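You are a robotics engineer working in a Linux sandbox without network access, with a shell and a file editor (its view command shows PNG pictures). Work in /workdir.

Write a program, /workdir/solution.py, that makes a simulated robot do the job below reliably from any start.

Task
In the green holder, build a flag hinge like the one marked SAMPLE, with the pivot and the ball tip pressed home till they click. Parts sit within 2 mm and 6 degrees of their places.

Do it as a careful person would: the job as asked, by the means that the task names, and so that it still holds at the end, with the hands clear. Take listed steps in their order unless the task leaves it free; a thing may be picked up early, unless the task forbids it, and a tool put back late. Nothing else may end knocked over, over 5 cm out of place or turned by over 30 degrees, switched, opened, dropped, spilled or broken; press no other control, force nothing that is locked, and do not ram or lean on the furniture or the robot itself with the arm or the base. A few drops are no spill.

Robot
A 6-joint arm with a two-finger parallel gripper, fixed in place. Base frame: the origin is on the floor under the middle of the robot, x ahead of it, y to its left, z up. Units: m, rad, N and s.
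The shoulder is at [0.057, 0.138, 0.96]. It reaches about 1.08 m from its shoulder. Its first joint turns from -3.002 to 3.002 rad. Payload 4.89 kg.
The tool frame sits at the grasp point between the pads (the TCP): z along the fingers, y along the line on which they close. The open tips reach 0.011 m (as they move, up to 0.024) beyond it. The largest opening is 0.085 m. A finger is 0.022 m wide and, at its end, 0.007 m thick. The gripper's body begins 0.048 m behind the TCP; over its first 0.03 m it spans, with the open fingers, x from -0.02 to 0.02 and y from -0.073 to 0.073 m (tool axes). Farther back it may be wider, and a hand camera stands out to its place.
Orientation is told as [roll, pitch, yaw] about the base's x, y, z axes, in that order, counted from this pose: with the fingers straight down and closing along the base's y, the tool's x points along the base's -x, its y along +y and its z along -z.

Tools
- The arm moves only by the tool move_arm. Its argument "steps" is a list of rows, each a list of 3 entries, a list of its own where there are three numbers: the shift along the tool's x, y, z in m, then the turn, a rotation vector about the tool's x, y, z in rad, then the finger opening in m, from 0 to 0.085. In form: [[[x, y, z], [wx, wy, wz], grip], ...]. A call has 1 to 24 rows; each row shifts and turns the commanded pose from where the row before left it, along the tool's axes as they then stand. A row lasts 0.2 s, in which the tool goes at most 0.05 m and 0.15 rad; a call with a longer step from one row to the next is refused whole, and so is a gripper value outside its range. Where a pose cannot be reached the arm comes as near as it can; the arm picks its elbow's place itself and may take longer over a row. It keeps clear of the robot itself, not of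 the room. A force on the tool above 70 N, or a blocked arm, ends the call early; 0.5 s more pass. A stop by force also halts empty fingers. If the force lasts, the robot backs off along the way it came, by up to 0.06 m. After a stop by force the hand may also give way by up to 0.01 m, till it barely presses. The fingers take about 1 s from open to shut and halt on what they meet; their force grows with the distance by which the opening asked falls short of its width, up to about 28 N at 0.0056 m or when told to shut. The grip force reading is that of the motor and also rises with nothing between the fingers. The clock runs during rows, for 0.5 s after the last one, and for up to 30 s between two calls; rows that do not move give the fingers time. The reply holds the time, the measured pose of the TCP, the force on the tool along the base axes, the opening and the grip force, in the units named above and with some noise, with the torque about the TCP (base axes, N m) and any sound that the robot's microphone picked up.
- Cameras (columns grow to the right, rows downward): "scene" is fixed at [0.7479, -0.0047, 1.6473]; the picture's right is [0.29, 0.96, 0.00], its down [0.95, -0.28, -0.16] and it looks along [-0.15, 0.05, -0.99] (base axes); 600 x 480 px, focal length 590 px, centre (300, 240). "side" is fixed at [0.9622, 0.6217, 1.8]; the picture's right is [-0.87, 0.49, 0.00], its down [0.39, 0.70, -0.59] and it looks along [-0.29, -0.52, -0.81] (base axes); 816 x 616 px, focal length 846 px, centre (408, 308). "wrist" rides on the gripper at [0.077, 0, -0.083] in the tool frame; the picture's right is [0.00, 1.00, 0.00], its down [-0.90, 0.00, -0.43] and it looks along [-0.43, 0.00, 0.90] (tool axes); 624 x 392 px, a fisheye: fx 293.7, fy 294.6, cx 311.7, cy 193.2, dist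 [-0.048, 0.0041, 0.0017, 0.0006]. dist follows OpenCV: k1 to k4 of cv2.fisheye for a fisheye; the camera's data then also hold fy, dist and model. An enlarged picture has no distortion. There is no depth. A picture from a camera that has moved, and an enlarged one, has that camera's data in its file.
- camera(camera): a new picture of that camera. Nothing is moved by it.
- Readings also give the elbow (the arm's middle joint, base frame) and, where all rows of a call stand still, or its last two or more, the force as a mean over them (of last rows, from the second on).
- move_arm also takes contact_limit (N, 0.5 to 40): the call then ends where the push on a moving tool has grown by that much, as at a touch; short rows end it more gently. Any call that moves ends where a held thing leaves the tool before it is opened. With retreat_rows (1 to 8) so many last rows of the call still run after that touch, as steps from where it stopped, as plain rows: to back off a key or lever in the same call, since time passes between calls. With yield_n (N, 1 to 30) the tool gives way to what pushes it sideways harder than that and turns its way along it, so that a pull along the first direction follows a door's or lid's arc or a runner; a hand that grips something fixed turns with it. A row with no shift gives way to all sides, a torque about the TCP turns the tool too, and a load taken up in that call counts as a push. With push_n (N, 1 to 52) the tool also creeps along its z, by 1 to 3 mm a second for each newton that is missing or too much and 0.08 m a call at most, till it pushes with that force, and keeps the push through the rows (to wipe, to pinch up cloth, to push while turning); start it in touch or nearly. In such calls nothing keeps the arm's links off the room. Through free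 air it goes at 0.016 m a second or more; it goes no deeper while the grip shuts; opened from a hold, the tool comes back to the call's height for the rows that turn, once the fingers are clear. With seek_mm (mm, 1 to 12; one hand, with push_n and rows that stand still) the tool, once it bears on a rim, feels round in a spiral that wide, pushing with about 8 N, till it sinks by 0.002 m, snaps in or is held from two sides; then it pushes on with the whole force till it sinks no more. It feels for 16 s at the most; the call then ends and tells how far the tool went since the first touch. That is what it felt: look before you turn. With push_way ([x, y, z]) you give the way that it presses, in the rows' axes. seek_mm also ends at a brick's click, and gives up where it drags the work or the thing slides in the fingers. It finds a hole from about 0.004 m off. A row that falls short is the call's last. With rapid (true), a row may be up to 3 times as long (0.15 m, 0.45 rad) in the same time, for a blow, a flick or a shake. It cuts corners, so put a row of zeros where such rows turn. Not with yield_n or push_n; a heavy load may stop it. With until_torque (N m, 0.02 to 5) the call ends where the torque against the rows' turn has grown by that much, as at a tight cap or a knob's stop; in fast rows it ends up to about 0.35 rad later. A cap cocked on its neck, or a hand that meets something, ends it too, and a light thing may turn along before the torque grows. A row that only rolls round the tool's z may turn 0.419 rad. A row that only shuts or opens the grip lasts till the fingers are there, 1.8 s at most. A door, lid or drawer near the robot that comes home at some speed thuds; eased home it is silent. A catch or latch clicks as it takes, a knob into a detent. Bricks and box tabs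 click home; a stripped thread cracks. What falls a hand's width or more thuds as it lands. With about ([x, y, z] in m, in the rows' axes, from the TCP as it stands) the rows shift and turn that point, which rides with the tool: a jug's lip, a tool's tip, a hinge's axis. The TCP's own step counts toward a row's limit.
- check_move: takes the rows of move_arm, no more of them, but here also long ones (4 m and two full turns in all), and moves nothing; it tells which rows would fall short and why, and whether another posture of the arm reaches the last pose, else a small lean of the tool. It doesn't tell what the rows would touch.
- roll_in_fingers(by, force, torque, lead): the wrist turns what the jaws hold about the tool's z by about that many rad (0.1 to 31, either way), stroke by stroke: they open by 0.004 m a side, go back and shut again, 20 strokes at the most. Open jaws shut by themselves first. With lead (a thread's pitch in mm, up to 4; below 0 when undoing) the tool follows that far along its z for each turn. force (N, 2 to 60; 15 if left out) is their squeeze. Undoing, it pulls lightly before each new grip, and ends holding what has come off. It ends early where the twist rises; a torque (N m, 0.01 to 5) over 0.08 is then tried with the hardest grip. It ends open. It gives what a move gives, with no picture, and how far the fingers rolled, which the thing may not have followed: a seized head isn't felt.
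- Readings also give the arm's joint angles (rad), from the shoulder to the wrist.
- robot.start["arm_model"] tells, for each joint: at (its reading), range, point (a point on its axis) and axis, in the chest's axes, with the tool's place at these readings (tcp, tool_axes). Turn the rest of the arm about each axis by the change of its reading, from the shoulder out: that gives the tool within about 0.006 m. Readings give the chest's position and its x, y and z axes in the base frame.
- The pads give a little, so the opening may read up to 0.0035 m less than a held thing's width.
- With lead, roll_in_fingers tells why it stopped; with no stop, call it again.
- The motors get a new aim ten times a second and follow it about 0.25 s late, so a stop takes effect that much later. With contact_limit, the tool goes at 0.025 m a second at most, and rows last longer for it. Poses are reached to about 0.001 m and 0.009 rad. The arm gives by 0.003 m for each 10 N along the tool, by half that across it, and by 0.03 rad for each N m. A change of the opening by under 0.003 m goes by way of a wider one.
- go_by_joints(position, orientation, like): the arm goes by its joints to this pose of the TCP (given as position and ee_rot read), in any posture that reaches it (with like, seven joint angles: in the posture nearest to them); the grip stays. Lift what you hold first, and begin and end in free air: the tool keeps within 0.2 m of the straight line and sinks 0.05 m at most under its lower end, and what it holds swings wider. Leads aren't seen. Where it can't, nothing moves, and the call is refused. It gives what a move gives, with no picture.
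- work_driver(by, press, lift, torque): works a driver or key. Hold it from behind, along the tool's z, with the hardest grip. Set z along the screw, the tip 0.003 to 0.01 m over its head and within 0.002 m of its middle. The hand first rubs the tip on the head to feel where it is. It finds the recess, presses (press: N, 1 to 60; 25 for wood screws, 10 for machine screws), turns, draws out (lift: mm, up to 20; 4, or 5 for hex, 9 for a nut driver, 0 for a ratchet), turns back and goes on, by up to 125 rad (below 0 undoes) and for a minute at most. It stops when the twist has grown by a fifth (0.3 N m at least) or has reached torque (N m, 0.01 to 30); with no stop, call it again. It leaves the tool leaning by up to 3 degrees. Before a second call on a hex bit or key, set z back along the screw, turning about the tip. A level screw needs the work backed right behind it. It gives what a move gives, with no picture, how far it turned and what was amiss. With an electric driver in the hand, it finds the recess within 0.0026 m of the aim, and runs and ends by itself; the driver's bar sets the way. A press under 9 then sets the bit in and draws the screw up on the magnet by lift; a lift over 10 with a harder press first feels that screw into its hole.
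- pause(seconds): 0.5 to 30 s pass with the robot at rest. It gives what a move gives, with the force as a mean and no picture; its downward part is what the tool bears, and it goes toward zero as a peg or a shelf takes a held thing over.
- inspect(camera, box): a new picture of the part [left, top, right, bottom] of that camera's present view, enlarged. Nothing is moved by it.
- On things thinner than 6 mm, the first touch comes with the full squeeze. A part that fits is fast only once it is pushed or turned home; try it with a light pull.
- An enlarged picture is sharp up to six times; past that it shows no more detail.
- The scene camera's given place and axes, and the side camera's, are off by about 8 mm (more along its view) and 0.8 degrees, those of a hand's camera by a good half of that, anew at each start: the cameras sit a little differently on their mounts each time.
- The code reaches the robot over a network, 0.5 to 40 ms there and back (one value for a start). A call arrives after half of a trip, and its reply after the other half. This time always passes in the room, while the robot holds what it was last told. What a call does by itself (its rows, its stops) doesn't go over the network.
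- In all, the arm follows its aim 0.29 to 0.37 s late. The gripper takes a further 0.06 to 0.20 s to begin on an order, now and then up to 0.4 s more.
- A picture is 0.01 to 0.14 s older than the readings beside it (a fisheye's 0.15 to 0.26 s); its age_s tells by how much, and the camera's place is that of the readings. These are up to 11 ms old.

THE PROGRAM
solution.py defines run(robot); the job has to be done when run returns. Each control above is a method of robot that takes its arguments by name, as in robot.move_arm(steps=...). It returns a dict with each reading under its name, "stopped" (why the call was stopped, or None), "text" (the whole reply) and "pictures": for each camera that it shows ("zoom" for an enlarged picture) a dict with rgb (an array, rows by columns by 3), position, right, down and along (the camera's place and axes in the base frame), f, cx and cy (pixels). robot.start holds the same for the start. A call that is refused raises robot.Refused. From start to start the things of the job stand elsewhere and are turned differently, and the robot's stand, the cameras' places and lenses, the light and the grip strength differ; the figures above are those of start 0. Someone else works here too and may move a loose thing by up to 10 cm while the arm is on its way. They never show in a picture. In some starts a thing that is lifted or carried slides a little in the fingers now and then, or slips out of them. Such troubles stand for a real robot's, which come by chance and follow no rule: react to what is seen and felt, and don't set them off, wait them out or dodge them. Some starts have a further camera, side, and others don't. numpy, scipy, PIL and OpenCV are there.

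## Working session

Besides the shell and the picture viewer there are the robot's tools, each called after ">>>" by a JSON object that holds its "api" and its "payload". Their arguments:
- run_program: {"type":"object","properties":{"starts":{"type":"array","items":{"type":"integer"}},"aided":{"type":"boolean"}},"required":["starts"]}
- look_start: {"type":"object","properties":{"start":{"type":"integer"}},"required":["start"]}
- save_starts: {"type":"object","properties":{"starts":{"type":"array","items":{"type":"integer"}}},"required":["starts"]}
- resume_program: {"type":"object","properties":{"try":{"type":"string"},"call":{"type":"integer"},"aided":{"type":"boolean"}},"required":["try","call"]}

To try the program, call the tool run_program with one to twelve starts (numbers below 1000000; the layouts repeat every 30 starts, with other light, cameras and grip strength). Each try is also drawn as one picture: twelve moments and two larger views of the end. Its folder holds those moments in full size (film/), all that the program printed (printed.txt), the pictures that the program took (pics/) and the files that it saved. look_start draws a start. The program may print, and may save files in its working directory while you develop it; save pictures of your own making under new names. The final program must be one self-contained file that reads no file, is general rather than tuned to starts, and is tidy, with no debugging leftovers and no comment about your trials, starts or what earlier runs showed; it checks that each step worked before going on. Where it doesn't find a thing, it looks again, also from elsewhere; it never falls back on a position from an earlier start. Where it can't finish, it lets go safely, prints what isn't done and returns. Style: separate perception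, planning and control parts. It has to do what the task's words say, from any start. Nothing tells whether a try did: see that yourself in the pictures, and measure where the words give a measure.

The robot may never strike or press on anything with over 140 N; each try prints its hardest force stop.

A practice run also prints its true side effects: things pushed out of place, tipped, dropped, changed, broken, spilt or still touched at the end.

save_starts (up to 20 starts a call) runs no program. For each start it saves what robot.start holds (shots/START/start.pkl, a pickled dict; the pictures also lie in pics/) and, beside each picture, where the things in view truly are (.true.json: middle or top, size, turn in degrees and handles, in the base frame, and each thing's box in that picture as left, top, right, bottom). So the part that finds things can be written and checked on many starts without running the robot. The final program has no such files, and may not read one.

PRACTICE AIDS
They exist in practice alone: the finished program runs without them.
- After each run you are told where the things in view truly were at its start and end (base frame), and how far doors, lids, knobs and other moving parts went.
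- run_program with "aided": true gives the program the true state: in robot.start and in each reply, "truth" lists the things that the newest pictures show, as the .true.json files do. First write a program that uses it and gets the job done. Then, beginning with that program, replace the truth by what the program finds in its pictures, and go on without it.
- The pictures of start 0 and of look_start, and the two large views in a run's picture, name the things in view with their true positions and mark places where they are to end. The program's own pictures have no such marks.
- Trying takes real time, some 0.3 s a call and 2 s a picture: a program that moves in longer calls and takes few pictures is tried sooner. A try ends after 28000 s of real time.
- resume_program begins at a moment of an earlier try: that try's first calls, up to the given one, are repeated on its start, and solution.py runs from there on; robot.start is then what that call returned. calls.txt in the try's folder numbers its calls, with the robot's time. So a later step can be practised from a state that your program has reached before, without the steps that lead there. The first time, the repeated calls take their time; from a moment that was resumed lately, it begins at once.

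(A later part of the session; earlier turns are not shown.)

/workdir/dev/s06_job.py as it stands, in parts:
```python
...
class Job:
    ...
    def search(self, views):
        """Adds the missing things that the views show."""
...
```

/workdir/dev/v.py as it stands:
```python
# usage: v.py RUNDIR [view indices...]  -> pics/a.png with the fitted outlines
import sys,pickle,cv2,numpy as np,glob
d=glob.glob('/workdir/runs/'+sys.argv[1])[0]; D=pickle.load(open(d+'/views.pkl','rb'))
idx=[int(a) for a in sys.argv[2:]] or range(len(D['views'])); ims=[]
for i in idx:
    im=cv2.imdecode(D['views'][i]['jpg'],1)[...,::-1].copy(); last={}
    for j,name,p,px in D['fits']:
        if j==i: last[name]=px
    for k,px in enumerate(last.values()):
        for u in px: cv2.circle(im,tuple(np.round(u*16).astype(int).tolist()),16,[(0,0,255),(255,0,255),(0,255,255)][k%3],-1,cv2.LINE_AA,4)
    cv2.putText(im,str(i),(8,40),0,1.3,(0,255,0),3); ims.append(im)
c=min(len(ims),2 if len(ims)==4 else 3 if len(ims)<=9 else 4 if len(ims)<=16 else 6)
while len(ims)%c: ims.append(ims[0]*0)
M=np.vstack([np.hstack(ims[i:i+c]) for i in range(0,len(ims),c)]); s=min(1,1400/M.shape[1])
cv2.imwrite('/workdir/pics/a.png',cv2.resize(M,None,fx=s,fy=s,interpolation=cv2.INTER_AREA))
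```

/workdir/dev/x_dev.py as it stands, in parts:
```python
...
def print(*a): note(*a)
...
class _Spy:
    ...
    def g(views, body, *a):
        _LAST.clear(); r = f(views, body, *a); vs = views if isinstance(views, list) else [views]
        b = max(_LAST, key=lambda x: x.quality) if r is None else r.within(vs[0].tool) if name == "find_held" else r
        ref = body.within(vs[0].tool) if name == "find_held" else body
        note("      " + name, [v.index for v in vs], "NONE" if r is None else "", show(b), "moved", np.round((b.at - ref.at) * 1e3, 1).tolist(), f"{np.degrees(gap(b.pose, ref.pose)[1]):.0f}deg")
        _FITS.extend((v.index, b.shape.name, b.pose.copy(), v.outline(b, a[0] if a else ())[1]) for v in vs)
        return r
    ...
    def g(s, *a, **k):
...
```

View /workdir/pics/b.png

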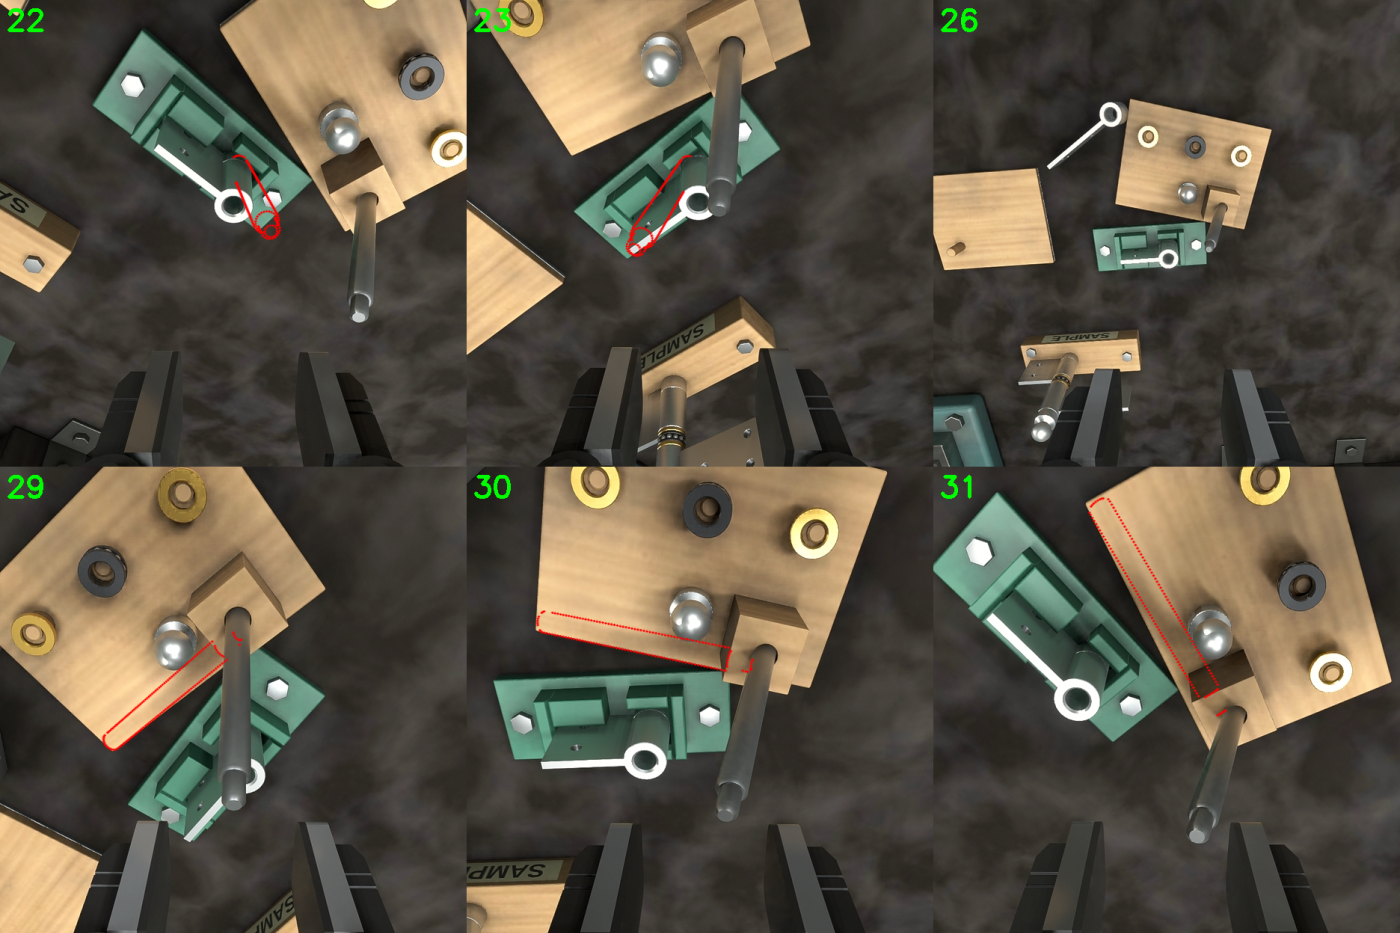

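```bash
cd /workdir; grep -n -A32 "^> pick_up pivot \[743" runs/023_start63/log.txt | cut -c1-260; sed -n 60,75p runs/023_start63/calls.txt | cut -c1-300; ls runs/023_start63 runs/023_start63/film; grep -h "side effects" -r runs/021* 2>/dev/null | cut -c1-200
```

```text
121:> pick_up pivot [743.6, 56.9, 760.3] ax [-0.012, -0.02, 1.0] yaw -97.9 q 0.83
122-   #64 t143.5 [4]  p[742.2, 54.3, 893.7] F[0.37, 0.17, -0.37] w0.0225 g0.0  
123-   #65 t147.8 [18] push_n=5 p[742.4, 54.4, 856.6] F[0.15, -0.1, -0.07] w0.0225 g0.1  
124-   #66 t148.9 [2] push_n=5 p[742.4, 54.3, 852.6] F[-0.05, -0.1, -0.09] w0.0225 g0.1  
125-   #67 t149.9 [2] push_n=2.5 p[742.3, 54.4, 850.6] F[-0.08, -0.11, -0.01] w0.0225 g0.0  
126-   #68 t152.0 [4]  p[742.9, 55.2, 850.7] F[-0.02, 0.03, 0.08] w0.0094 g36.6  
127-   #69 t154.3 [8]  p[742.9, 54.6, 896.3] F[-0.05, -0.05, -0.65] w0.0069 g36.3  
128-> set_down
129-> line_up
130-   #70 t156.9 [13]  p[806.1, -58.3, 922.7] F[0.51, -0.41, 1.7] w0.0002 g27.0 stopped in row 10: the held thing left the tool; the commanded pose is now the measured one {'stopped in row 10': 'the held thing left the tool; the commanded pose is now the meas
131-!! the arm was stopped on its way: stopped in row 10: the held thing left the tool; the commanded pose is now the measured one
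132-Mishap: the arm was stopped on its way: stopped in row 10: the held thing left the tool; the commanded pose is now the measured one.
133-> take_bearings
134-> clear_hand
135-   #71 t158.8 [4]  p[805.2, -57.2, 922.6] F[-0.09, -0.11, 0.05] w0.03 g0.1  
136-> review
137-   #72 t160.7 [6]  p[785.0, -84.1, 960.8] F[0.15, 0.26, 0.25] w0.03 g0.0  
138-   #73 view 22 rss 312
139-   #74 t165.1 [18]  p[785.4, -45.3, 960.3] F[-0.09, 0.14, -0.13] w0.03 g0.1  
140-   #75 view 23 rss 312
141-      find_over [22, 23] NONE pivot [804.3, -66.5, 767.2] ax [-0.228, -0.058, 0.972] yaw -89.1 q 0.23 moved [-5.6, -1.2, -2.5] 14deg
142-< review 6s
143-> take_stock
144-   #76 t174.0 [13]  p[710.7, 266.6, 1129.6] F[-0.3, 0.47, 0.42] w0.03 g0.1  
145-   #77 view 24 rss 312
146-   #78 t176.4 [8]  p[752.9, 105.0, 1130.1] F[0.16, -0.55, -0.01] w0.03 g0.1  
147-   #79 view 25 rss 312
148-   #80 t178.9 [8]  p[757.1, -61.2, 1130.8] F[-0.1, -0.21, 0.29] w0.03 g0.2  
149-   #81 view 26 rss 312
150-   #82 t181.3 [8]  p[726.5, -225.4, 1129.7] F[-0.31, -0.5, 0.1] w0.03 g0.0  
151-   #83 view 27 rss 312
152-   #84 t183.8 [8]  p[655.6, -384.1, 1127.9] F[-0.56, -0.35, -0.05] w0.03 g0.0  
153-   #85 view 28 rss 312
60 136.6 s inspect
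61 138.1 s inspect
62 140.6 s move_arm
63 140.6 s inspect
64 143.5 s move_arm
65 147.8 s move_arm
66 148.9 s move_arm
67 149.9 s move_arm
68 152.0 s move_arm
69 154.3 s move_arm
70 156.9 s move_arm
71 158.8 s move_arm
72 160.7 s move_arm
73 160.7 s inspect
74 165.1 s move_arm
75 165.2 s inspect
runs/023_start63:
calls.txt
fault.txt
film
film.png
log.txt
pics
printed.txt
solution.py
views.pkl

runs/023_start63/film:
00_0s.png
01_43s.png
02_112s.png
03_184s.png
04_314s.png
05_453s.png
06_641s.png
07_916s.png
08_1218s.png
09_1520s.png
10_1796s.png
11_2091s.png
```

```bash
cd /workdir; grep -n -A75 "^> pick_up pivot" runs/023_start65/log.txt | grep -v "   #[0-9]* view" | cut -c1-200 | head -120; python dev/v.py 023_start65 59 60 61 72 73 74
```

```text
409:> pick_up pivot [876.3, 276.8, 760.6] ax [-0.002, -0.008, 1.0] yaw -78.7 q 0.78
410-   #206 t516.8 [4]  p[875.7, 275.6, 893.6] F[0.0, -0.01, -0.29] w0.0222 g0.0  
411-   #207 t521.1 [18] push_n=5 p[875.9, 275.7, 855.8] F[0.07, -0.04, 0.03] w0.0222 g0.0  
412-   #208 t522.2 [2] push_n=2.5 p[875.8, 275.8, 854.2] F[-0.22, 0.1, 0.17] w0.0222 g0.0  
413-   #209 t523.4 [2] push_n=2.5 p[875.8, 275.6, 852.1] F[-0.24, 0.07, -0.02] w0.0222 g0.0  
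414-   #210 t524.5 [2] push_n=2.5 p[875.6, 275.7, 850.2] F[-0.02, 0.12, -0.37] w0.0222 g0.1  
415-   #211 t526.4 [4]  p[875.6, 275.7, 850.2] F[0.14, -0.37, 0.09] w0.01 g34.0  
416-   #212 t528.7 [8]  p[876.6, 276.1, 896.9] F[-0.07, 0.0, -0.48] w0.0068 g33.0  
417-> set_down
418-> line_up
419-   #213 t533.1 [17]  p[860.1, 35.1, 925.7] F[-0.21, -0.16, -0.66] w0.0068 g33.8  
420-> measure_held
422-      find_held [60]  pivot [875.3, 50.4, 860.0] ax [0.002, -0.009, 1.0] yaw -90.1 q 0.46 moved [14.7, 14.8, 23.8] 0deg
423-   #215 t536.6 [4]  p[844.1, 19.0, 901.5] F[0.2, -0.38, -0.84] w0.0068 g33.9  
424-> measure_held
426-      find_held [61]  pivot [857.1, 30.7, 848.9] ax [-0.12, -0.112, 0.986] yaw -90.0 q 0.70 moved [-2.2, -2.7, 13.3] 10deg
427-!! there is no way to set the pivot down
428-Mishap: there is no way to set the pivot down.
429-> take_bearings
430-> clear_hand
431-   #217 t540.2 [5]  p[844.0, 18.8, 921.7] F[-0.33, 0.14, -0.53] w0.0068 g33.8  
432-> put_aside
433-   #218 t544.4 [15]  p[712.3, 29.3, 836.9] F[-0.65, -0.76, 1.53] w0.0068 g34.2  
434-   #219 t549.1 [20] push_n=3 p[711.8, 29.0, 834.7] F[-0.57, -0.56, 1.88] w0.0068 g34.2  
435-   #220 t553.9 [20] push_n=3 p[712.1, 29.2, 833.4] F[-0.33, -0.51, 2.04] w0.0068 g34.1  
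436-   #221 t558.6 [20] push_n=3 p[712.0, 29.3, 832.8] F[-0.68, -0.52, 2.13] w0.0068 g34.1  
437-   #222 t563.3 [20] push_n=3 p[712.0, 29.1, 832.1] F[-0.47, -0.54, 2.25] w0.0068 g34.2  
438-   #223 t568.0 [20] push_n=3 p[712.0, 29.0, 831.4] F[-0.56, -0.46, 2.17] w0.0068 g33.8  
439-   #224 t572.7 [20] push_n=3 p[711.9, 28.9, 830.9] F[-0.58, -0.36, 2.22] w0.0068 g34.1  
440-   #225 t577.4 [20] push_n=3 p[711.7, 29.0, 830.5] F[-0.54, -0.51, 2.24] w0.0068 g33.7  
441-> release pivot [724.9, 40.9, 778.0] ax [-0.124, -0.116, 0.985] yaw -90.0 q 0.70
442-   #226 t579.3 [4]  p[712.0, 29.2, 829.3] F[-0.29, -0.02, 0.37] w0.0167 g0.0  
443-   #227 t581.6 [8]  p[712.3, 29.2, 918.6] F[-0.23, 0.02, 0.35] w0.0171 g0.0  
444-   #228 t583.5 [4]  p[712.3, 29.2, 918.5] F[-0.06, -0.15, 0.12] w0.0303 g0.1  
445-> review
446-   #229 t585.7 [7]  p[834.7, 15.5, 961.3] F[0.44, 0.14, 0.02] w0.0303 g0.0  
448-   #231 t590.2 [18]  p[835.7, 54.7, 960.7] F[0.0, -0.08, -0.05] w0.0303 g0.1  
450-      find_over [62, 63] NONE pivot [872.3, 14.2, 764.8] ax [-0.365, 0.165, 0.916] yaw -93.5 q 0.25 moved [12.3, -20.5, -5.7] 24deg
451-< review 6s
452-> take_stock
453-   #233 t599.5 [13]  p[707.8, 275.7, 1130.8] F[-0.18, 0.09, 0.27] w0.0303 g0.1  
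455-   #235 t602.0 [8]  p[752.2, 112.5, 1129.7] F[0.07, -0.54, -0.07] w0.0303 g0.1  
457-   #237 t604.6 [8]  p[759.8, -52.2, 1131.2] F[-0.34, -0.31, 0.18] w0.0303 g0.2  
459-   #239 t607.1 [8]  p[727.7, -218.1, 1130.3] F[-0.09, -0.48, 0.03] w0.0303 g0.0  
461-   #241 t609.6 [8]  p[660.0, -377.9, 1131.1] F[-0.13, -0.46, 0.12] w0.0303 g0.0  
463-> search
464-> look_closer pivot [697.0, 16.0, 755.4] ax [0.73, 0.684, 0.0] yaw 133.2 q 0.49
465-   #243 t635.5 [18]  p[725.1, 64.1, 875.0] F[0.27, -0.05, -0.08] w0.0303 g0.1  
467-   #245 t638.5 [11]  p[721.8, 49.6, 878.2] F[0.39, 0.07, -0.03] w0.0303 g0.0  
469-   #247 t641.6 [11]  p[727.5, 39.7, 877.8] F[-0.08, 0.08, -0.17] w0.0303 g0.1  
471-      find_again [69, 70, 71]  pivot [772.6, 89.5, 756.0] ax [-0.713, -0.701, -0.003] yaw -45.4 q 0.88 moved [-0.0, -0.0, 0.1] 4deg
472-< look_closer 9s
473-       holder [859.9, 34.7, 758.4] ax [0.001, 0.001, 1.0] yaw -89.9 q 0.72
474-       sample [981.8, -88.8, 748.0] ax [0.019, -0.008, 1.0] yaw -89.2 q 0.70
475-       parts board [855.6, 236.5, 750.7] ax [0.002, -0.0, 1.0] yaw -79.0 q 0.96
476-       peg board [859.9, -164.9, 750.3] ax [0.004, -0.005, 1.0] yaw -102.0 q 0.93
477-       long wing [732.6, -135.1, 752.0] ax [-0.053, -0.03, 0.998] yaw -153.8 q 0.86
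478-       pivot [772.6, 89.5, 756.0] ax [-0.713, -0.701, -0.003] yaw -45.4 q 0.88
479-       ball race [833.5, 232.3, 771.9] ax [0.001, -0.0, 1.0] yaw -76.5 q 0.91
480-       washer [825.0, 277.3, 771.9] ax [-0.0, -0.0, 1.0] yaw -74.7 q 0.89
481-       washer [842.3, 187.1, 772.1] ax [-0.001, -0.0, 1.0] yaw -64.8 q 0.85
482-       ball tip [887.5, 211.0, 762.4] ax [0.002, -0.0, 1.0] yaw -78.8 q 0.77
483-       short wing [859.9, 34.7, 758.4] ax [0.001, 0.001, 1.0] yaw -89.9 q 0.00
484-< search 32s
--
505:> pick_up pivot [772.7, 89.4, 755.0] ax [-0.712, -0.702, -0.001] yaw -45.4 q 0.88
506-   #254 t662.7 [4]  p[714.6, 31.8, 789.5] F[-0.25, 0.05, -0.35] w0.0148 g0.0  
507-   #255 t664.8 [7] push_n=5 p[719.1, 37.0, 779.9] F[-0.03, 0.17, 0.06] w0.0148 g0.0  
508-   #256 t665.9 [2] push_n=5 p[720.5, 38.3, 777.4] F[0.02, 0.05, -0.14] w0.0148 g0.0  
509-   #257 t667.0 [2] push_n=2.5 p[720.6, 38.2, 776.5] F[0.17, -0.06, -0.02] w0.0148 g0.1  
510-   #258 t668.1 [2] push_n=2.5 p[721.1, 38.5, 776.5] F[-1.48, -0.86, 2.92] w0.0148 g0.2  
511-   #259 t670.0 [4]  p[721.6, 39.0, 775.8] F[-1.01, -0.75, 4.58] w0.0 g27.4  
512-!! the fingers missed the pivot
513-Mishap: the fingers missed the pivot.
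514-> take_bearings
515-> clear_hand
516-   #260 t672.4 [4]  p[721.6, 39.0, 775.8] F[-0.08, -0.15, 0.52] w0.03 g0.0  
517-   #261 t675.3 [11]  p[722.7, 38.2, 915.0] F[-0.18, -0.07, 0.16] w0.03 g0.0  
518-> review
519-   #262 t677.4 [7]  p[834.7, 14.4, 961.0] F[0.26, -0.15, 0.5] w0.03 g0.0  
521-   #264 t682.0 [18]  p[835.3, 55.7, 960.6] F[-0.08, -0.17, 0.09] w0.03 g0.1  
523-      find_over [75, 76] NONE pivot [873.0, 13.4, 764.1] ax [-0.369, 0.168, 0.914] yaw -93.5 q 0.29 moved [13.0, -21.3, -6.4] 24deg
524-< review 6s
525-> take_stock
526-   #266 t690.7 [13]  p[673.2, 350.4, 1130.3] F[-0.35, 0.13, 0.35] w0.03 g0.1  
528-   #268 t693.2 [8]  p[734.6, 196.8, 1130.0] F[0.0, -0.45, -0.12] w0.03 g0.1  
530-   #270 t695.6 [8]  p[759.5, 31.2, 1130.6] F[-0.16, -0.38, -0.07] w0.03 g0.0  
532-   #272 t698.1 [8]  p[748.8, -135.9, 1132.9] F[-0.18, -0.7, -0.16] w0.03 g0.0  
534-   #274 t700.6 [8]  p[695.6, -303.1, 1131.9] F[-0.13, -0.27, 0.06] w0.03 g0.0  
536-> search
537-> look_closer pivot [727.9, 120.6, 755.4] ax [-0.812, -0.584, 0.0] yaw -54.2 q 0.48
538-   #276 t720.0 [17]  p[674.7, 100.1, 874.5] F[0.25, -0.01, 0.02] w0.03 g0.0  
540-   #278 t723.1 [11]  p[673.2, 87.3, 877.1] F[0.1, -0.05, -0.17] w0.03 g0.0  
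542-   #280 t726.2 [11]  p[679.3, 78.0, 876.7] F[-0.02, 0.3, -0.12] w0.03 g0.0  
544-      find_again [82, 83, 84]  pivot [725.6, 122.0, 755.8] ax [-0.792, -0.61, -0.004] yaw -52.4 q 0.88 moved [-0.1, -0.0, 0.1] 3deg
545-< look_closer 9s
546-       holder [859.9, 34.7, 758.4] ax [0.001, 0.001, 1.0] yaw -89.9 q 0.72
547-       sample [981.8, -88.8, 748.0] ax [0.019, -0.008, 1.0] yaw -89.2 q 0.70
548-       parts board [855.9, 236.6, 750.5] ax [0.002, -0.002, 1.0] yaw -79.0 q 0.88
549-       peg board [860.0, -164.8, 750.7] ax [0.006, -0.001, 1.0] yaw -102.1 q 0.89
550-       long wing [732.7, -135.3, 752.0] ax [-0.053, -0.028, 0.998] yaw -153.7 q 0.84
551-       pivot [725.6, 122.0, 755.8] ax [-0.792, -0.61, -0.004] yaw -52.4 q 0.88
552-       ball race [833.7, 232.5, 771.9] ax [0.002, -0.0, 1.0] yaw -76.1 q 0.87
553-       washer [842.7, 187.2, 771.3] ax [-0.001, -0.0, 1.0] yaw -93.2 q 0.86
554-       washer [825.2, 277.4, 771.6] ax [-0.001, -0.001, 1.0] yaw -64.6 q 0.85
555-       ball tip [888.1, 211.1, 761.4] ax [0.002, 0.001, 1.0] yaw -73.9 q 0.76
556-       short wing [859.9, 34.7, 758.4] ax [0.001, 0.001, 1.0] yaw -89.9 q 0.00
557-< search 27s
558-< take_stock 28s
559-< take_bearings 34s
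560-> add_next
561-> approach pivot [725.6, 122.0, 755.8] ax [-0.792, -0.61, -0.004] yaw -52.4 q 0.88
562-      plan goal cost 1.78 snug True tool z [0.45, 0.35, -0.82] y [-0.61, 0.79, 0.0] 0.3s
563-> stand_off pivot [725.6, 122.0, 755.8] ax [-0.792, -0.61, -0.004] yaw -52.4 q 0.88
564-   #282 t740.6 [9]  p[617.3, 39.6, 867.6] F[-0.29, 0.06, 0.29] w0.0349 g0.1  
566-> check_surroundings
567-      find_again [85]  parts board [855.3, 236.4, 750.4] ax [-0.001, -0.001, 1.0] yaw -78.9 q 0.92 moved [-0.6, -0.2, -0.1] 0deg
568-      find_again [85]  pivot [725.5, 122.1, 755.0] ax [-0.792, -0.61, -0.002] yaw -52.4 q 0.93 moved [-0.1, 0.1, -0.7] 0deg
569-      find_again [85]  ball race [834.9, 233.4, 770.5] ax [0.001, 0.0, 1.0] yaw -76.1 q 0.80 moved [1.2, 0.9, -1.4] 0deg
570-      find_again [85]  washer [843.9, 188.1, 769.9] ax [0.001, 0.0, 1.0] yaw -93.2 q 0.73 moved [1.2, 0.9, -1.4] 0deg
```

View /workdir/pics/a.png

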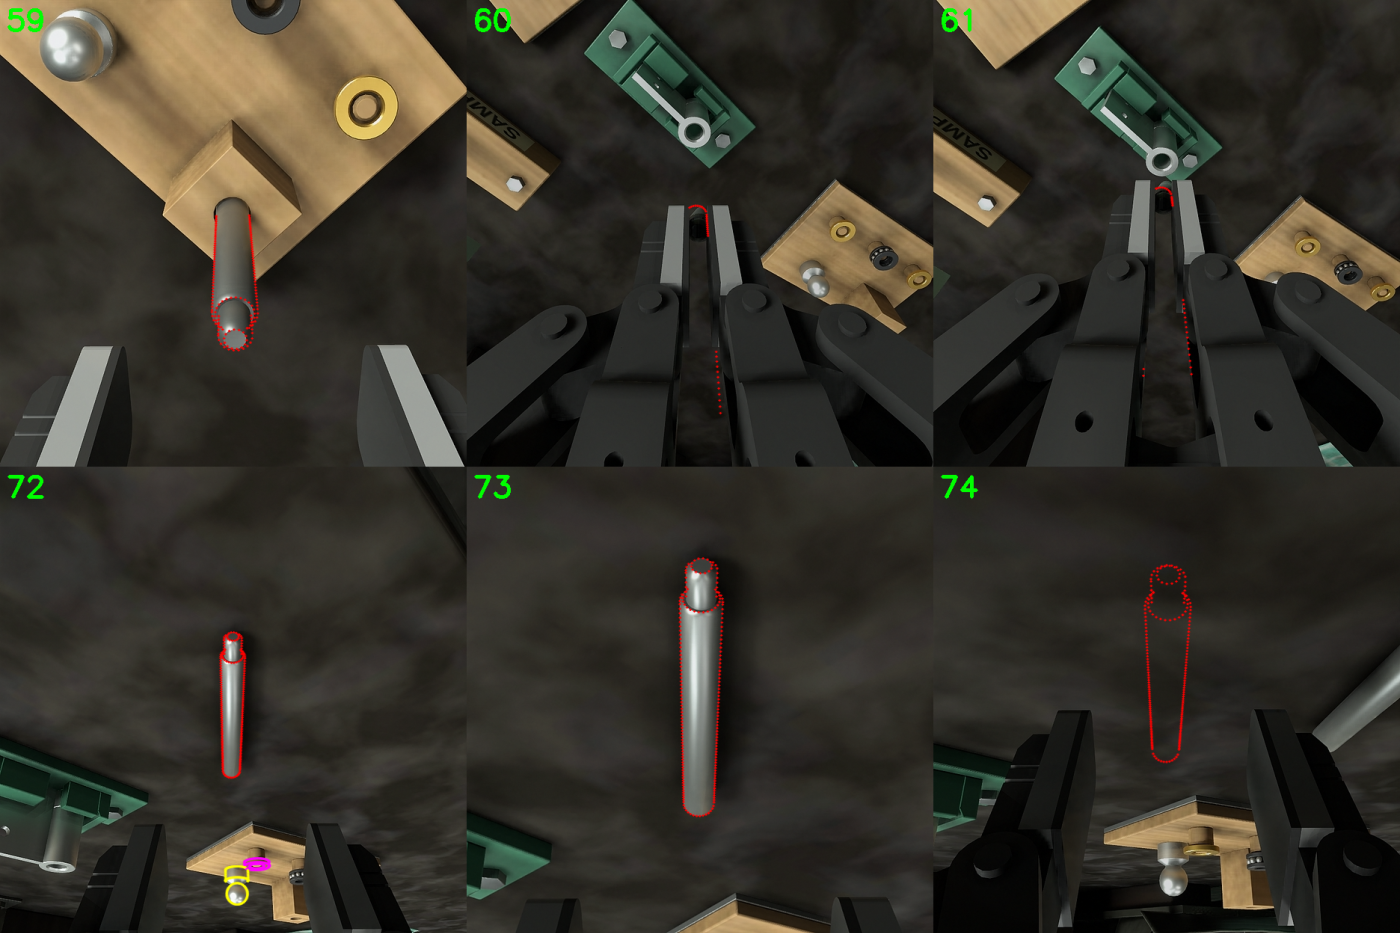

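```bash
cd /workdir; grep -h -E "find_again .* pivot " runs/01[5-9]*/log.txt runs/02*/log.txt | grep -vE "ax \[[^]]*, (1\.0|0\.99[0-9]*)\]" | sed -E 's/^ +//' | cut -c1-130 | awk '{print}' | head -80
```

```text
find_again [37, 38, 39]  pivot [816.6, 185.3, 754.9] ax [-0.059, -0.998, 0.003] yaw -3.4 q 0.93 moved [0.0, 0.0, -0.1] 1deg
find_again [40]  pivot [816.3, 185.6, 753.0] ax [-0.05, -0.998, 0.039] yaw -2.9 q 0.96 moved [-0.3, 0.3, -1.9] 4deg
find_again [41]  pivot [816.5, 185.4, 754.2] ax [-0.055, -0.998, 0.016] yaw -3.1 q 0.98 moved [-0.1, 0.1, -0.7] 6deg
find_again [41, 42]  pivot [816.6, 185.3, 754.8] ax [-0.058, -0.998, 0.002] yaw -3.3 q 0.96 moved [0.0, -0.1, 0.6] 5deg
find_again [50, 51, 52]  pivot [762.1, 244.9, 754.5] ax [-0.71, -0.705, -0.002] yaw -45.2 q 0.88 moved [-0.0, 0.0, 0.1] 4deg
find_again [53]  pivot [763.1, 245.9, 753.7] ax [-0.709, -0.705, -0.002] yaw -45.1 q 0.90 moved [0.9, 1.0, -0.8] 0deg
find_again [54]  pivot [763.2, 245.8, 753.7] ax [-0.709, -0.705, -0.002] yaw -45.2 q 0.95 moved [1.0, 1.0, -0.8] 0deg
find_again [54, 55]  pivot [761.6, 244.6, 754.8] ax [-0.709, -0.705, 0.003] yaw -45.2 q 0.80 moved [-1.6, -1.2, 1.0] 3deg
find_again [35, 36, 37] NONE pivot [608.6, 504.7, 769.1] ax [0.001, -1.0, -0.002] yaw -179.9 q 0.41 moved [-0.2, -19.9, 0.3] 1deg
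find_again [72, 73, 74]  pivot [829.1, 138.3, 765.6] ax [-0.995, 0.086, -0.054] yaw -95.3 q 0.54 moved [-0.3, -0.1, 0.4] 4deg
find_again [82, 83, 84]  pivot [829.0, 138.3, 765.6] ax [-0.995, 0.085, -0.051] yaw -95.2 q 0.51 moved [-0.3, -0.1, 0.4] 5deg
find_again [96]  pivot [827.6, 138.1, 766.4] ax [-0.99, 0.106, -0.098] yaw -96.6 q 0.73 moved [-1.5, -0.2, 0.9] 3deg
find_again [97]  pivot [829.3, 138.2, 764.3] ax [-0.995, 0.096, 0.002] yaw -95.5 q 0.77 moved [0.2, -0.1, -1.2] 3deg
find_again [97, 98]  pivot [829.0, 138.1, 764.6] ax [-0.995, 0.096, 0.003] yaw -95.5 q 0.69 moved [-0.2, -0.1, 0.3] 1deg
find_again [29, 30, 31]  pivot [895.3, 73.1, 760.9] ax [-0.985, -0.169, 0.021] yaw -80.3 q 0.56 moved [0.1, -0.1, 0.4] 0deg
find_again [32]  pivot [898.1, 71.7, 763.6] ax [-0.987, -0.16, -0.005] yaw -80.8 q 0.82 moved [2.8, -1.4, 2.7] 2deg
find_again [33]  pivot [896.6, 71.6, 764.2] ax [-0.987, -0.161, -0.002] yaw -80.7 q 0.91 moved [-1.4, -0.2, 1.9] 0deg
find_again [33, 34]  pivot [895.8, 71.4, 764.7] ax [-0.987, -0.161, -0.0] yaw -80.7 q 0.89 moved [-0.8, -0.1, 0.5] 0deg
find_again [29, 30, 31]  pivot [810.5, 106.3, 754.8] ax [0.198, -0.98, 0.004] yaw 11.4 q 0.87 moved [-0.0, 0.0, -0.0] 3deg
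find_again [32]  pivot [810.4, 106.3, 755.0] ax [0.2, -0.98, 0.007] yaw 11.4 q 0.86 moved [-0.2, -0.0, 0.2] 4deg
find_again [33]  pivot [810.4, 106.4, 755.1] ax [0.199, -0.98, -0.002] yaw 11.5 q 0.90 moved [-0.2, 0.0, 0.4] 5deg
find_again [33, 34]  pivot [810.6, 106.4, 755.0] ax [0.2, -0.98, 0.002] yaw 11.5 q 0.91 moved [0.2, 0.1, -0.1] 2deg
find_again [29, 30, 31] NONE pivot [756.7, -113.7, 758.7] ax [0.12, 0.934, 0.335] yaw 172.7 q 0.35 moved [-0.0, 0.1, -0.1] 0deg
find_again [40, 41, 42]  pivot [568.1, -66.5, 747.0] ax [0.002, -1.0, -0.002] yaw 0.1 q 0.51 moved [-0.2, -1.2, 1.2] 7deg
find_again [61, 62, 63] NONE pivot [568.8, -35.8, 741.8] ax [-0.017, -0.996, 0.084] yaw -0.5 q 0.42 moved [0.0, -0.5, 0.1] 3deg
find_again [72, 73, 74]  pivot [567.4, -60.6, 748.8] ax [0.003, -1.0, -0.004] yaw 0.2 q 0.53 moved [0.3, -1.3, -0.9] 7deg
find_again [75] NONE pivot [567.5, -79.9, 746.6] ax [-0.009, -0.998, 0.054] yaw -0.4 q 0.34 moved [0.1, -19.3, -2.2] 3deg
find_again [94, 95, 96] NONE pivot [567.5, 464.6, 770.2] ax [-0.002, -1.0, 0.004] yaw -0.1 q 0.39 moved [-0.1, -8.3, -0.1] 0deg
find_again [97, 98, 99]  pivot [566.9, 102.5, 750.1] ax [0.001, -1.0, -0.001] yaw 0.0 q 0.50 moved [-0.3, -0.2, 1.2] 2deg
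find_again [100] NONE pivot [563.9, 79.3, 749.1] ax [0.001, -1.0, 0.031] yaw 0.1 q 0.36 moved [-3.0, -23.1, -1.0] 2deg
find_again [119, 120, 121] NONE pivot [565.2, 365.5, 751.3] ax [-0.0, 1.0, -0.01] yaw -180.0 q 0.39 moved [0.1, -0.5, -0.1] 0deg
find_again [122, 123, 124]  pivot [567.8, -82.2, 748.1] ax [0.002, -1.0, -0.002] yaw 0.1 q 0.54 moved [0.4, -20.5, -1.0] 12deg
find_again [125] NONE pivot [567.0, -74.9, 743.6] ax [-0.003, -0.998, 0.069] yaw -0.5 q 0.38 moved [-0.8, 7.3, -4.5] 4deg
find_again [144, 145, 146] NONE pivot [567.6, 472.7, 769.2] ax [-0.001, -1.0, 0.006] yaw -0.1 q 0.39 moved [-0.1, -0.2, -0.0] 0deg
find_again [147, 148, 149]  pivot [564.6, 27.7, 754.6] ax [-0.008, 1.0, 0.015] yaw 0.4 q 0.52 moved [-0.9, 16.1, 1.9] 1deg
find_again [150] NONE pivot [567.1, 28.5, 752.8] ax [-0.008, 0.997, 0.073] yaw 0.5 q 0.35 moved [2.5, 0.7, -1.8] 3deg
find_again [172, 173, 174] NONE pivot [567.1, 462.2, 770.0] ax [-0.0, -1.0, 0.002] yaw -0.0 q 0.39 moved [0.2, -9.4, -0.5] 1deg
find_again [180, 181, 182] NONE pivot [567.8, 444.3, 769.1] ax [-0.013, -0.999, 0.03] yaw -0.8 q 0.39 moved [0.2, -22.1, -0.8] 1de
find_again [204, 205, 206] NONE pivot [569.8, -50.4, 739.2] ax [-0.02, -0.994, 0.103] yaw -0.6 q 0.40 moved [0.7, 10.2, -3.3] 8deg
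find_again [207, 208, 209] NONE pivot [565.1, 13.8, 752.4] ax [-0.014, -0.999, 0.035] yaw 179.4 q 0.40 moved [2.4, 15.3, -5.5] 8de
find_again [215, 216, 217]  pivot [568.0, -56.4, 747.7] ax [0.002, -1.0, 0.0] yaw 0.1 q 0.50 moved [-0.1, -1.7, 1.0] 3deg
find_again [218] NONE pivot [567.6, -70.0, 747.5] ax [-0.006, -1.0, 0.007] yaw -0.3 q 0.36 moved [-0.5, -13.6, -0.2] 1deg
find_again [237, 238, 239]  pivot [565.1, 368.3, 746.0] ax [-0.001, 1.0, 0.001] yaw -180.0 q 0.49 moved [0.0, 0.9, -0.3] 7deg
find_again [69, 70, 71]  pivot [772.6, 89.5, 756.0] ax [-0.713, -0.701, -0.003] yaw -45.4 q 0.88 moved [-0.0, -0.0, 0.1] 4deg
find_again [72]  pivot [772.6, 89.3, 755.3] ax [-0.712, -0.702, -0.001] yaw -45.4 q 0.94 moved [0.0, -0.2, -0.6] 0deg
find_again [73]  pivot [772.6, 89.4, 755.0] ax [-0.712, -0.702, -0.001] yaw -45.4 q 0.97 moved [0.0, -0.1, -0.9] 0deg
find_again [73, 74]  pivot [772.7, 89.4, 755.0] ax [-0.712, -0.702, -0.001] yaw -45.4 q 0.48 moved [0.0, 0.1, -0.0] 0deg
find_again [82, 83, 84]  pivot [725.6, 122.0, 755.8] ax [-0.792, -0.61, -0.004] yaw -52.4 q 0.88 moved [-0.1, -0.0, 0.1] 3deg
find_again [85]  pivot [725.5, 122.1, 755.0] ax [-0.792, -0.61, -0.002] yaw -52.4 q 0.93 moved [-0.1, 0.1, -0.7] 0deg
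find_again [86]  pivot [725.3, 122.0, 755.2] ax [-0.792, -0.611, -0.001] yaw -52.4 q 0.97 moved [-0.3, -0.1, -0.6] 0deg
find_again [86, 87]  pivot [725.1, 121.8, 755.4] ax [-0.792, -0.611, -0.0] yaw -52.4 q 0.97 moved [-0.1, -0.1, 0.2] 0deg
```

```bash
cd /workdir; python - <<'E'
import re,glob,collections,numpy as np
S=collections.defaultdict(list); W=collections.defaultdict(list)
for f in sorted(glob.glob('runs/01[4-9]*/log.txt')+glob.glob('runs/02*/log.txt')):
    L=open(f).read().split('\n'); run=f.split('/')[1]
    name=None; g=None
    for l in L:
        m=re.match(r'> pick_up ([a-z ]+) \[',l)
        if m: name=m[1]; g=None; ws=[]
        if l.startswith('> release') or l.startswith('!!'): 
            if name and g is not None and ws: W[name].append((round(g-min(ws),1),round(max(ws)-g,1),g,run))
            name=None
        m=re.search(r' w([0-9.]+) g([0-9.]+)',l)
        if m and name and float(m[2])>15 and 'left the tool' not in l:
            if g is None: g=float(m[1])*1e3
            else: ws.append(float(m[1])*1e3)
        m=re.search(r'find_held \[\d+\] (NONE)? ?([a-z ]+) \[.* q (\S+) moved (\[.*\]) (\d+)deg',l)
        if m: S[m[2].strip()].append((eval(m[4]),float(m[3]),int(m[5]),run,m[1]))
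for k,v in S.items():
    z=np.array([x[0][2] for x in v]); print(k,len(v),'z pct',np.percentile(z,[0,2,10,50,90,100]).round(1),'q pct',np.percentile([x[1] for x in v],[0,2,10,50]).round(2))
    for x in v:
        if np.linalg.norm(x[0])>5 or x[2]>8 or x[4]: print('    ',x)
for k,v in W.items():
    print(k,len(v),'grip',np.percentile([x[2] for x in v],[0,50,100]),[x for x in v if x[0]>0.9 or x[1]>0.9])
E
```

```text
short wing 92 z pct [-1.1 -1.  -0.7 -0.2  0.4  1. ] q pct [0.66 0.74 0.77 0.84]
     ([0.1, -0.9, -0.8], 0.74, 22, '015_start3', None)
     ([0.0, 0.0, 0.0], 0.83, 13, '015_start3', None)
     ([0.0, 0.0, -0.1], 0.84, 9, '015_start3', None)
     ([0.4, -0.4, -0.1], 0.81, 9, '015_start3', None)
     ([-0.0, -0.3, -0.1], 0.84, 39, '022_start38', None)
     ([-0.1, -0.1, -0.2], 0.86, 40, '022_start38', None)
     ([0.4, -3.7, 0.1], 0.89, 10, '022_start47', None)
pivot 51 z pct [-2.1 -2.  -1.2 -0.2  0.8 23.8] q pct [0.46 0.59 0.67 0.77]
     ([14.7, 14.8, 23.8], 0.46, 0, '023_start65', None)
     ([-2.2, -2.7, 13.3], 0.7, 10, '023_start65', None)
washer 101 z pct [-2.4 -2.1 -1.2 -0.2  0.9  4.6] q pct [0.86 0.9  0.92 0.95]
ball race 61 z pct [-2.  -1.9 -1.7 -0.3  0.5  5.6] q pct [0.59 0.61 0.68 0.88]
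     ([14.1, -4.2, 5.6], 0.64, 40, '022_start38', None)
     ([-0.8, 2.9, -0.7], 0.67, 32, '022_start38', None)
long wing 52 z pct [-1.2 -1.2 -0.8 -0.2  0.5  1. ] q pct [0.65 0.67 0.76 0.84]
ball tip 48 z pct [-2.  -1.4 -1.3 -0.4  0.6  1.2] q pct [0.74 0.78 0.81 0.86]
short wing 92 grip [19.4 20.  46.2] [(1.8, 0.0, 19.900000000000002, '014_start2')]
pivot 62 grip [ 9.3 10.  10.3] [(9.8, -9.8, 9.799999999999999, '018_start14'), (2.5, -2.5, 9.4, '023_start63'), (3.2, -3.2, 10.0, '023_start65')]
washer 102 grip [19.  19.7 20.2] []
ball race 52 grip [19.  19.6 20.3] [(1.1, 0.0, 20.2, '020_start41')]
long wing 68 grip [19.1 20.  46.3] []
ball tip 59 grip [17.3 19.7 20.3] [(1.1, 0.0, 17.3, '018_start14')]
```

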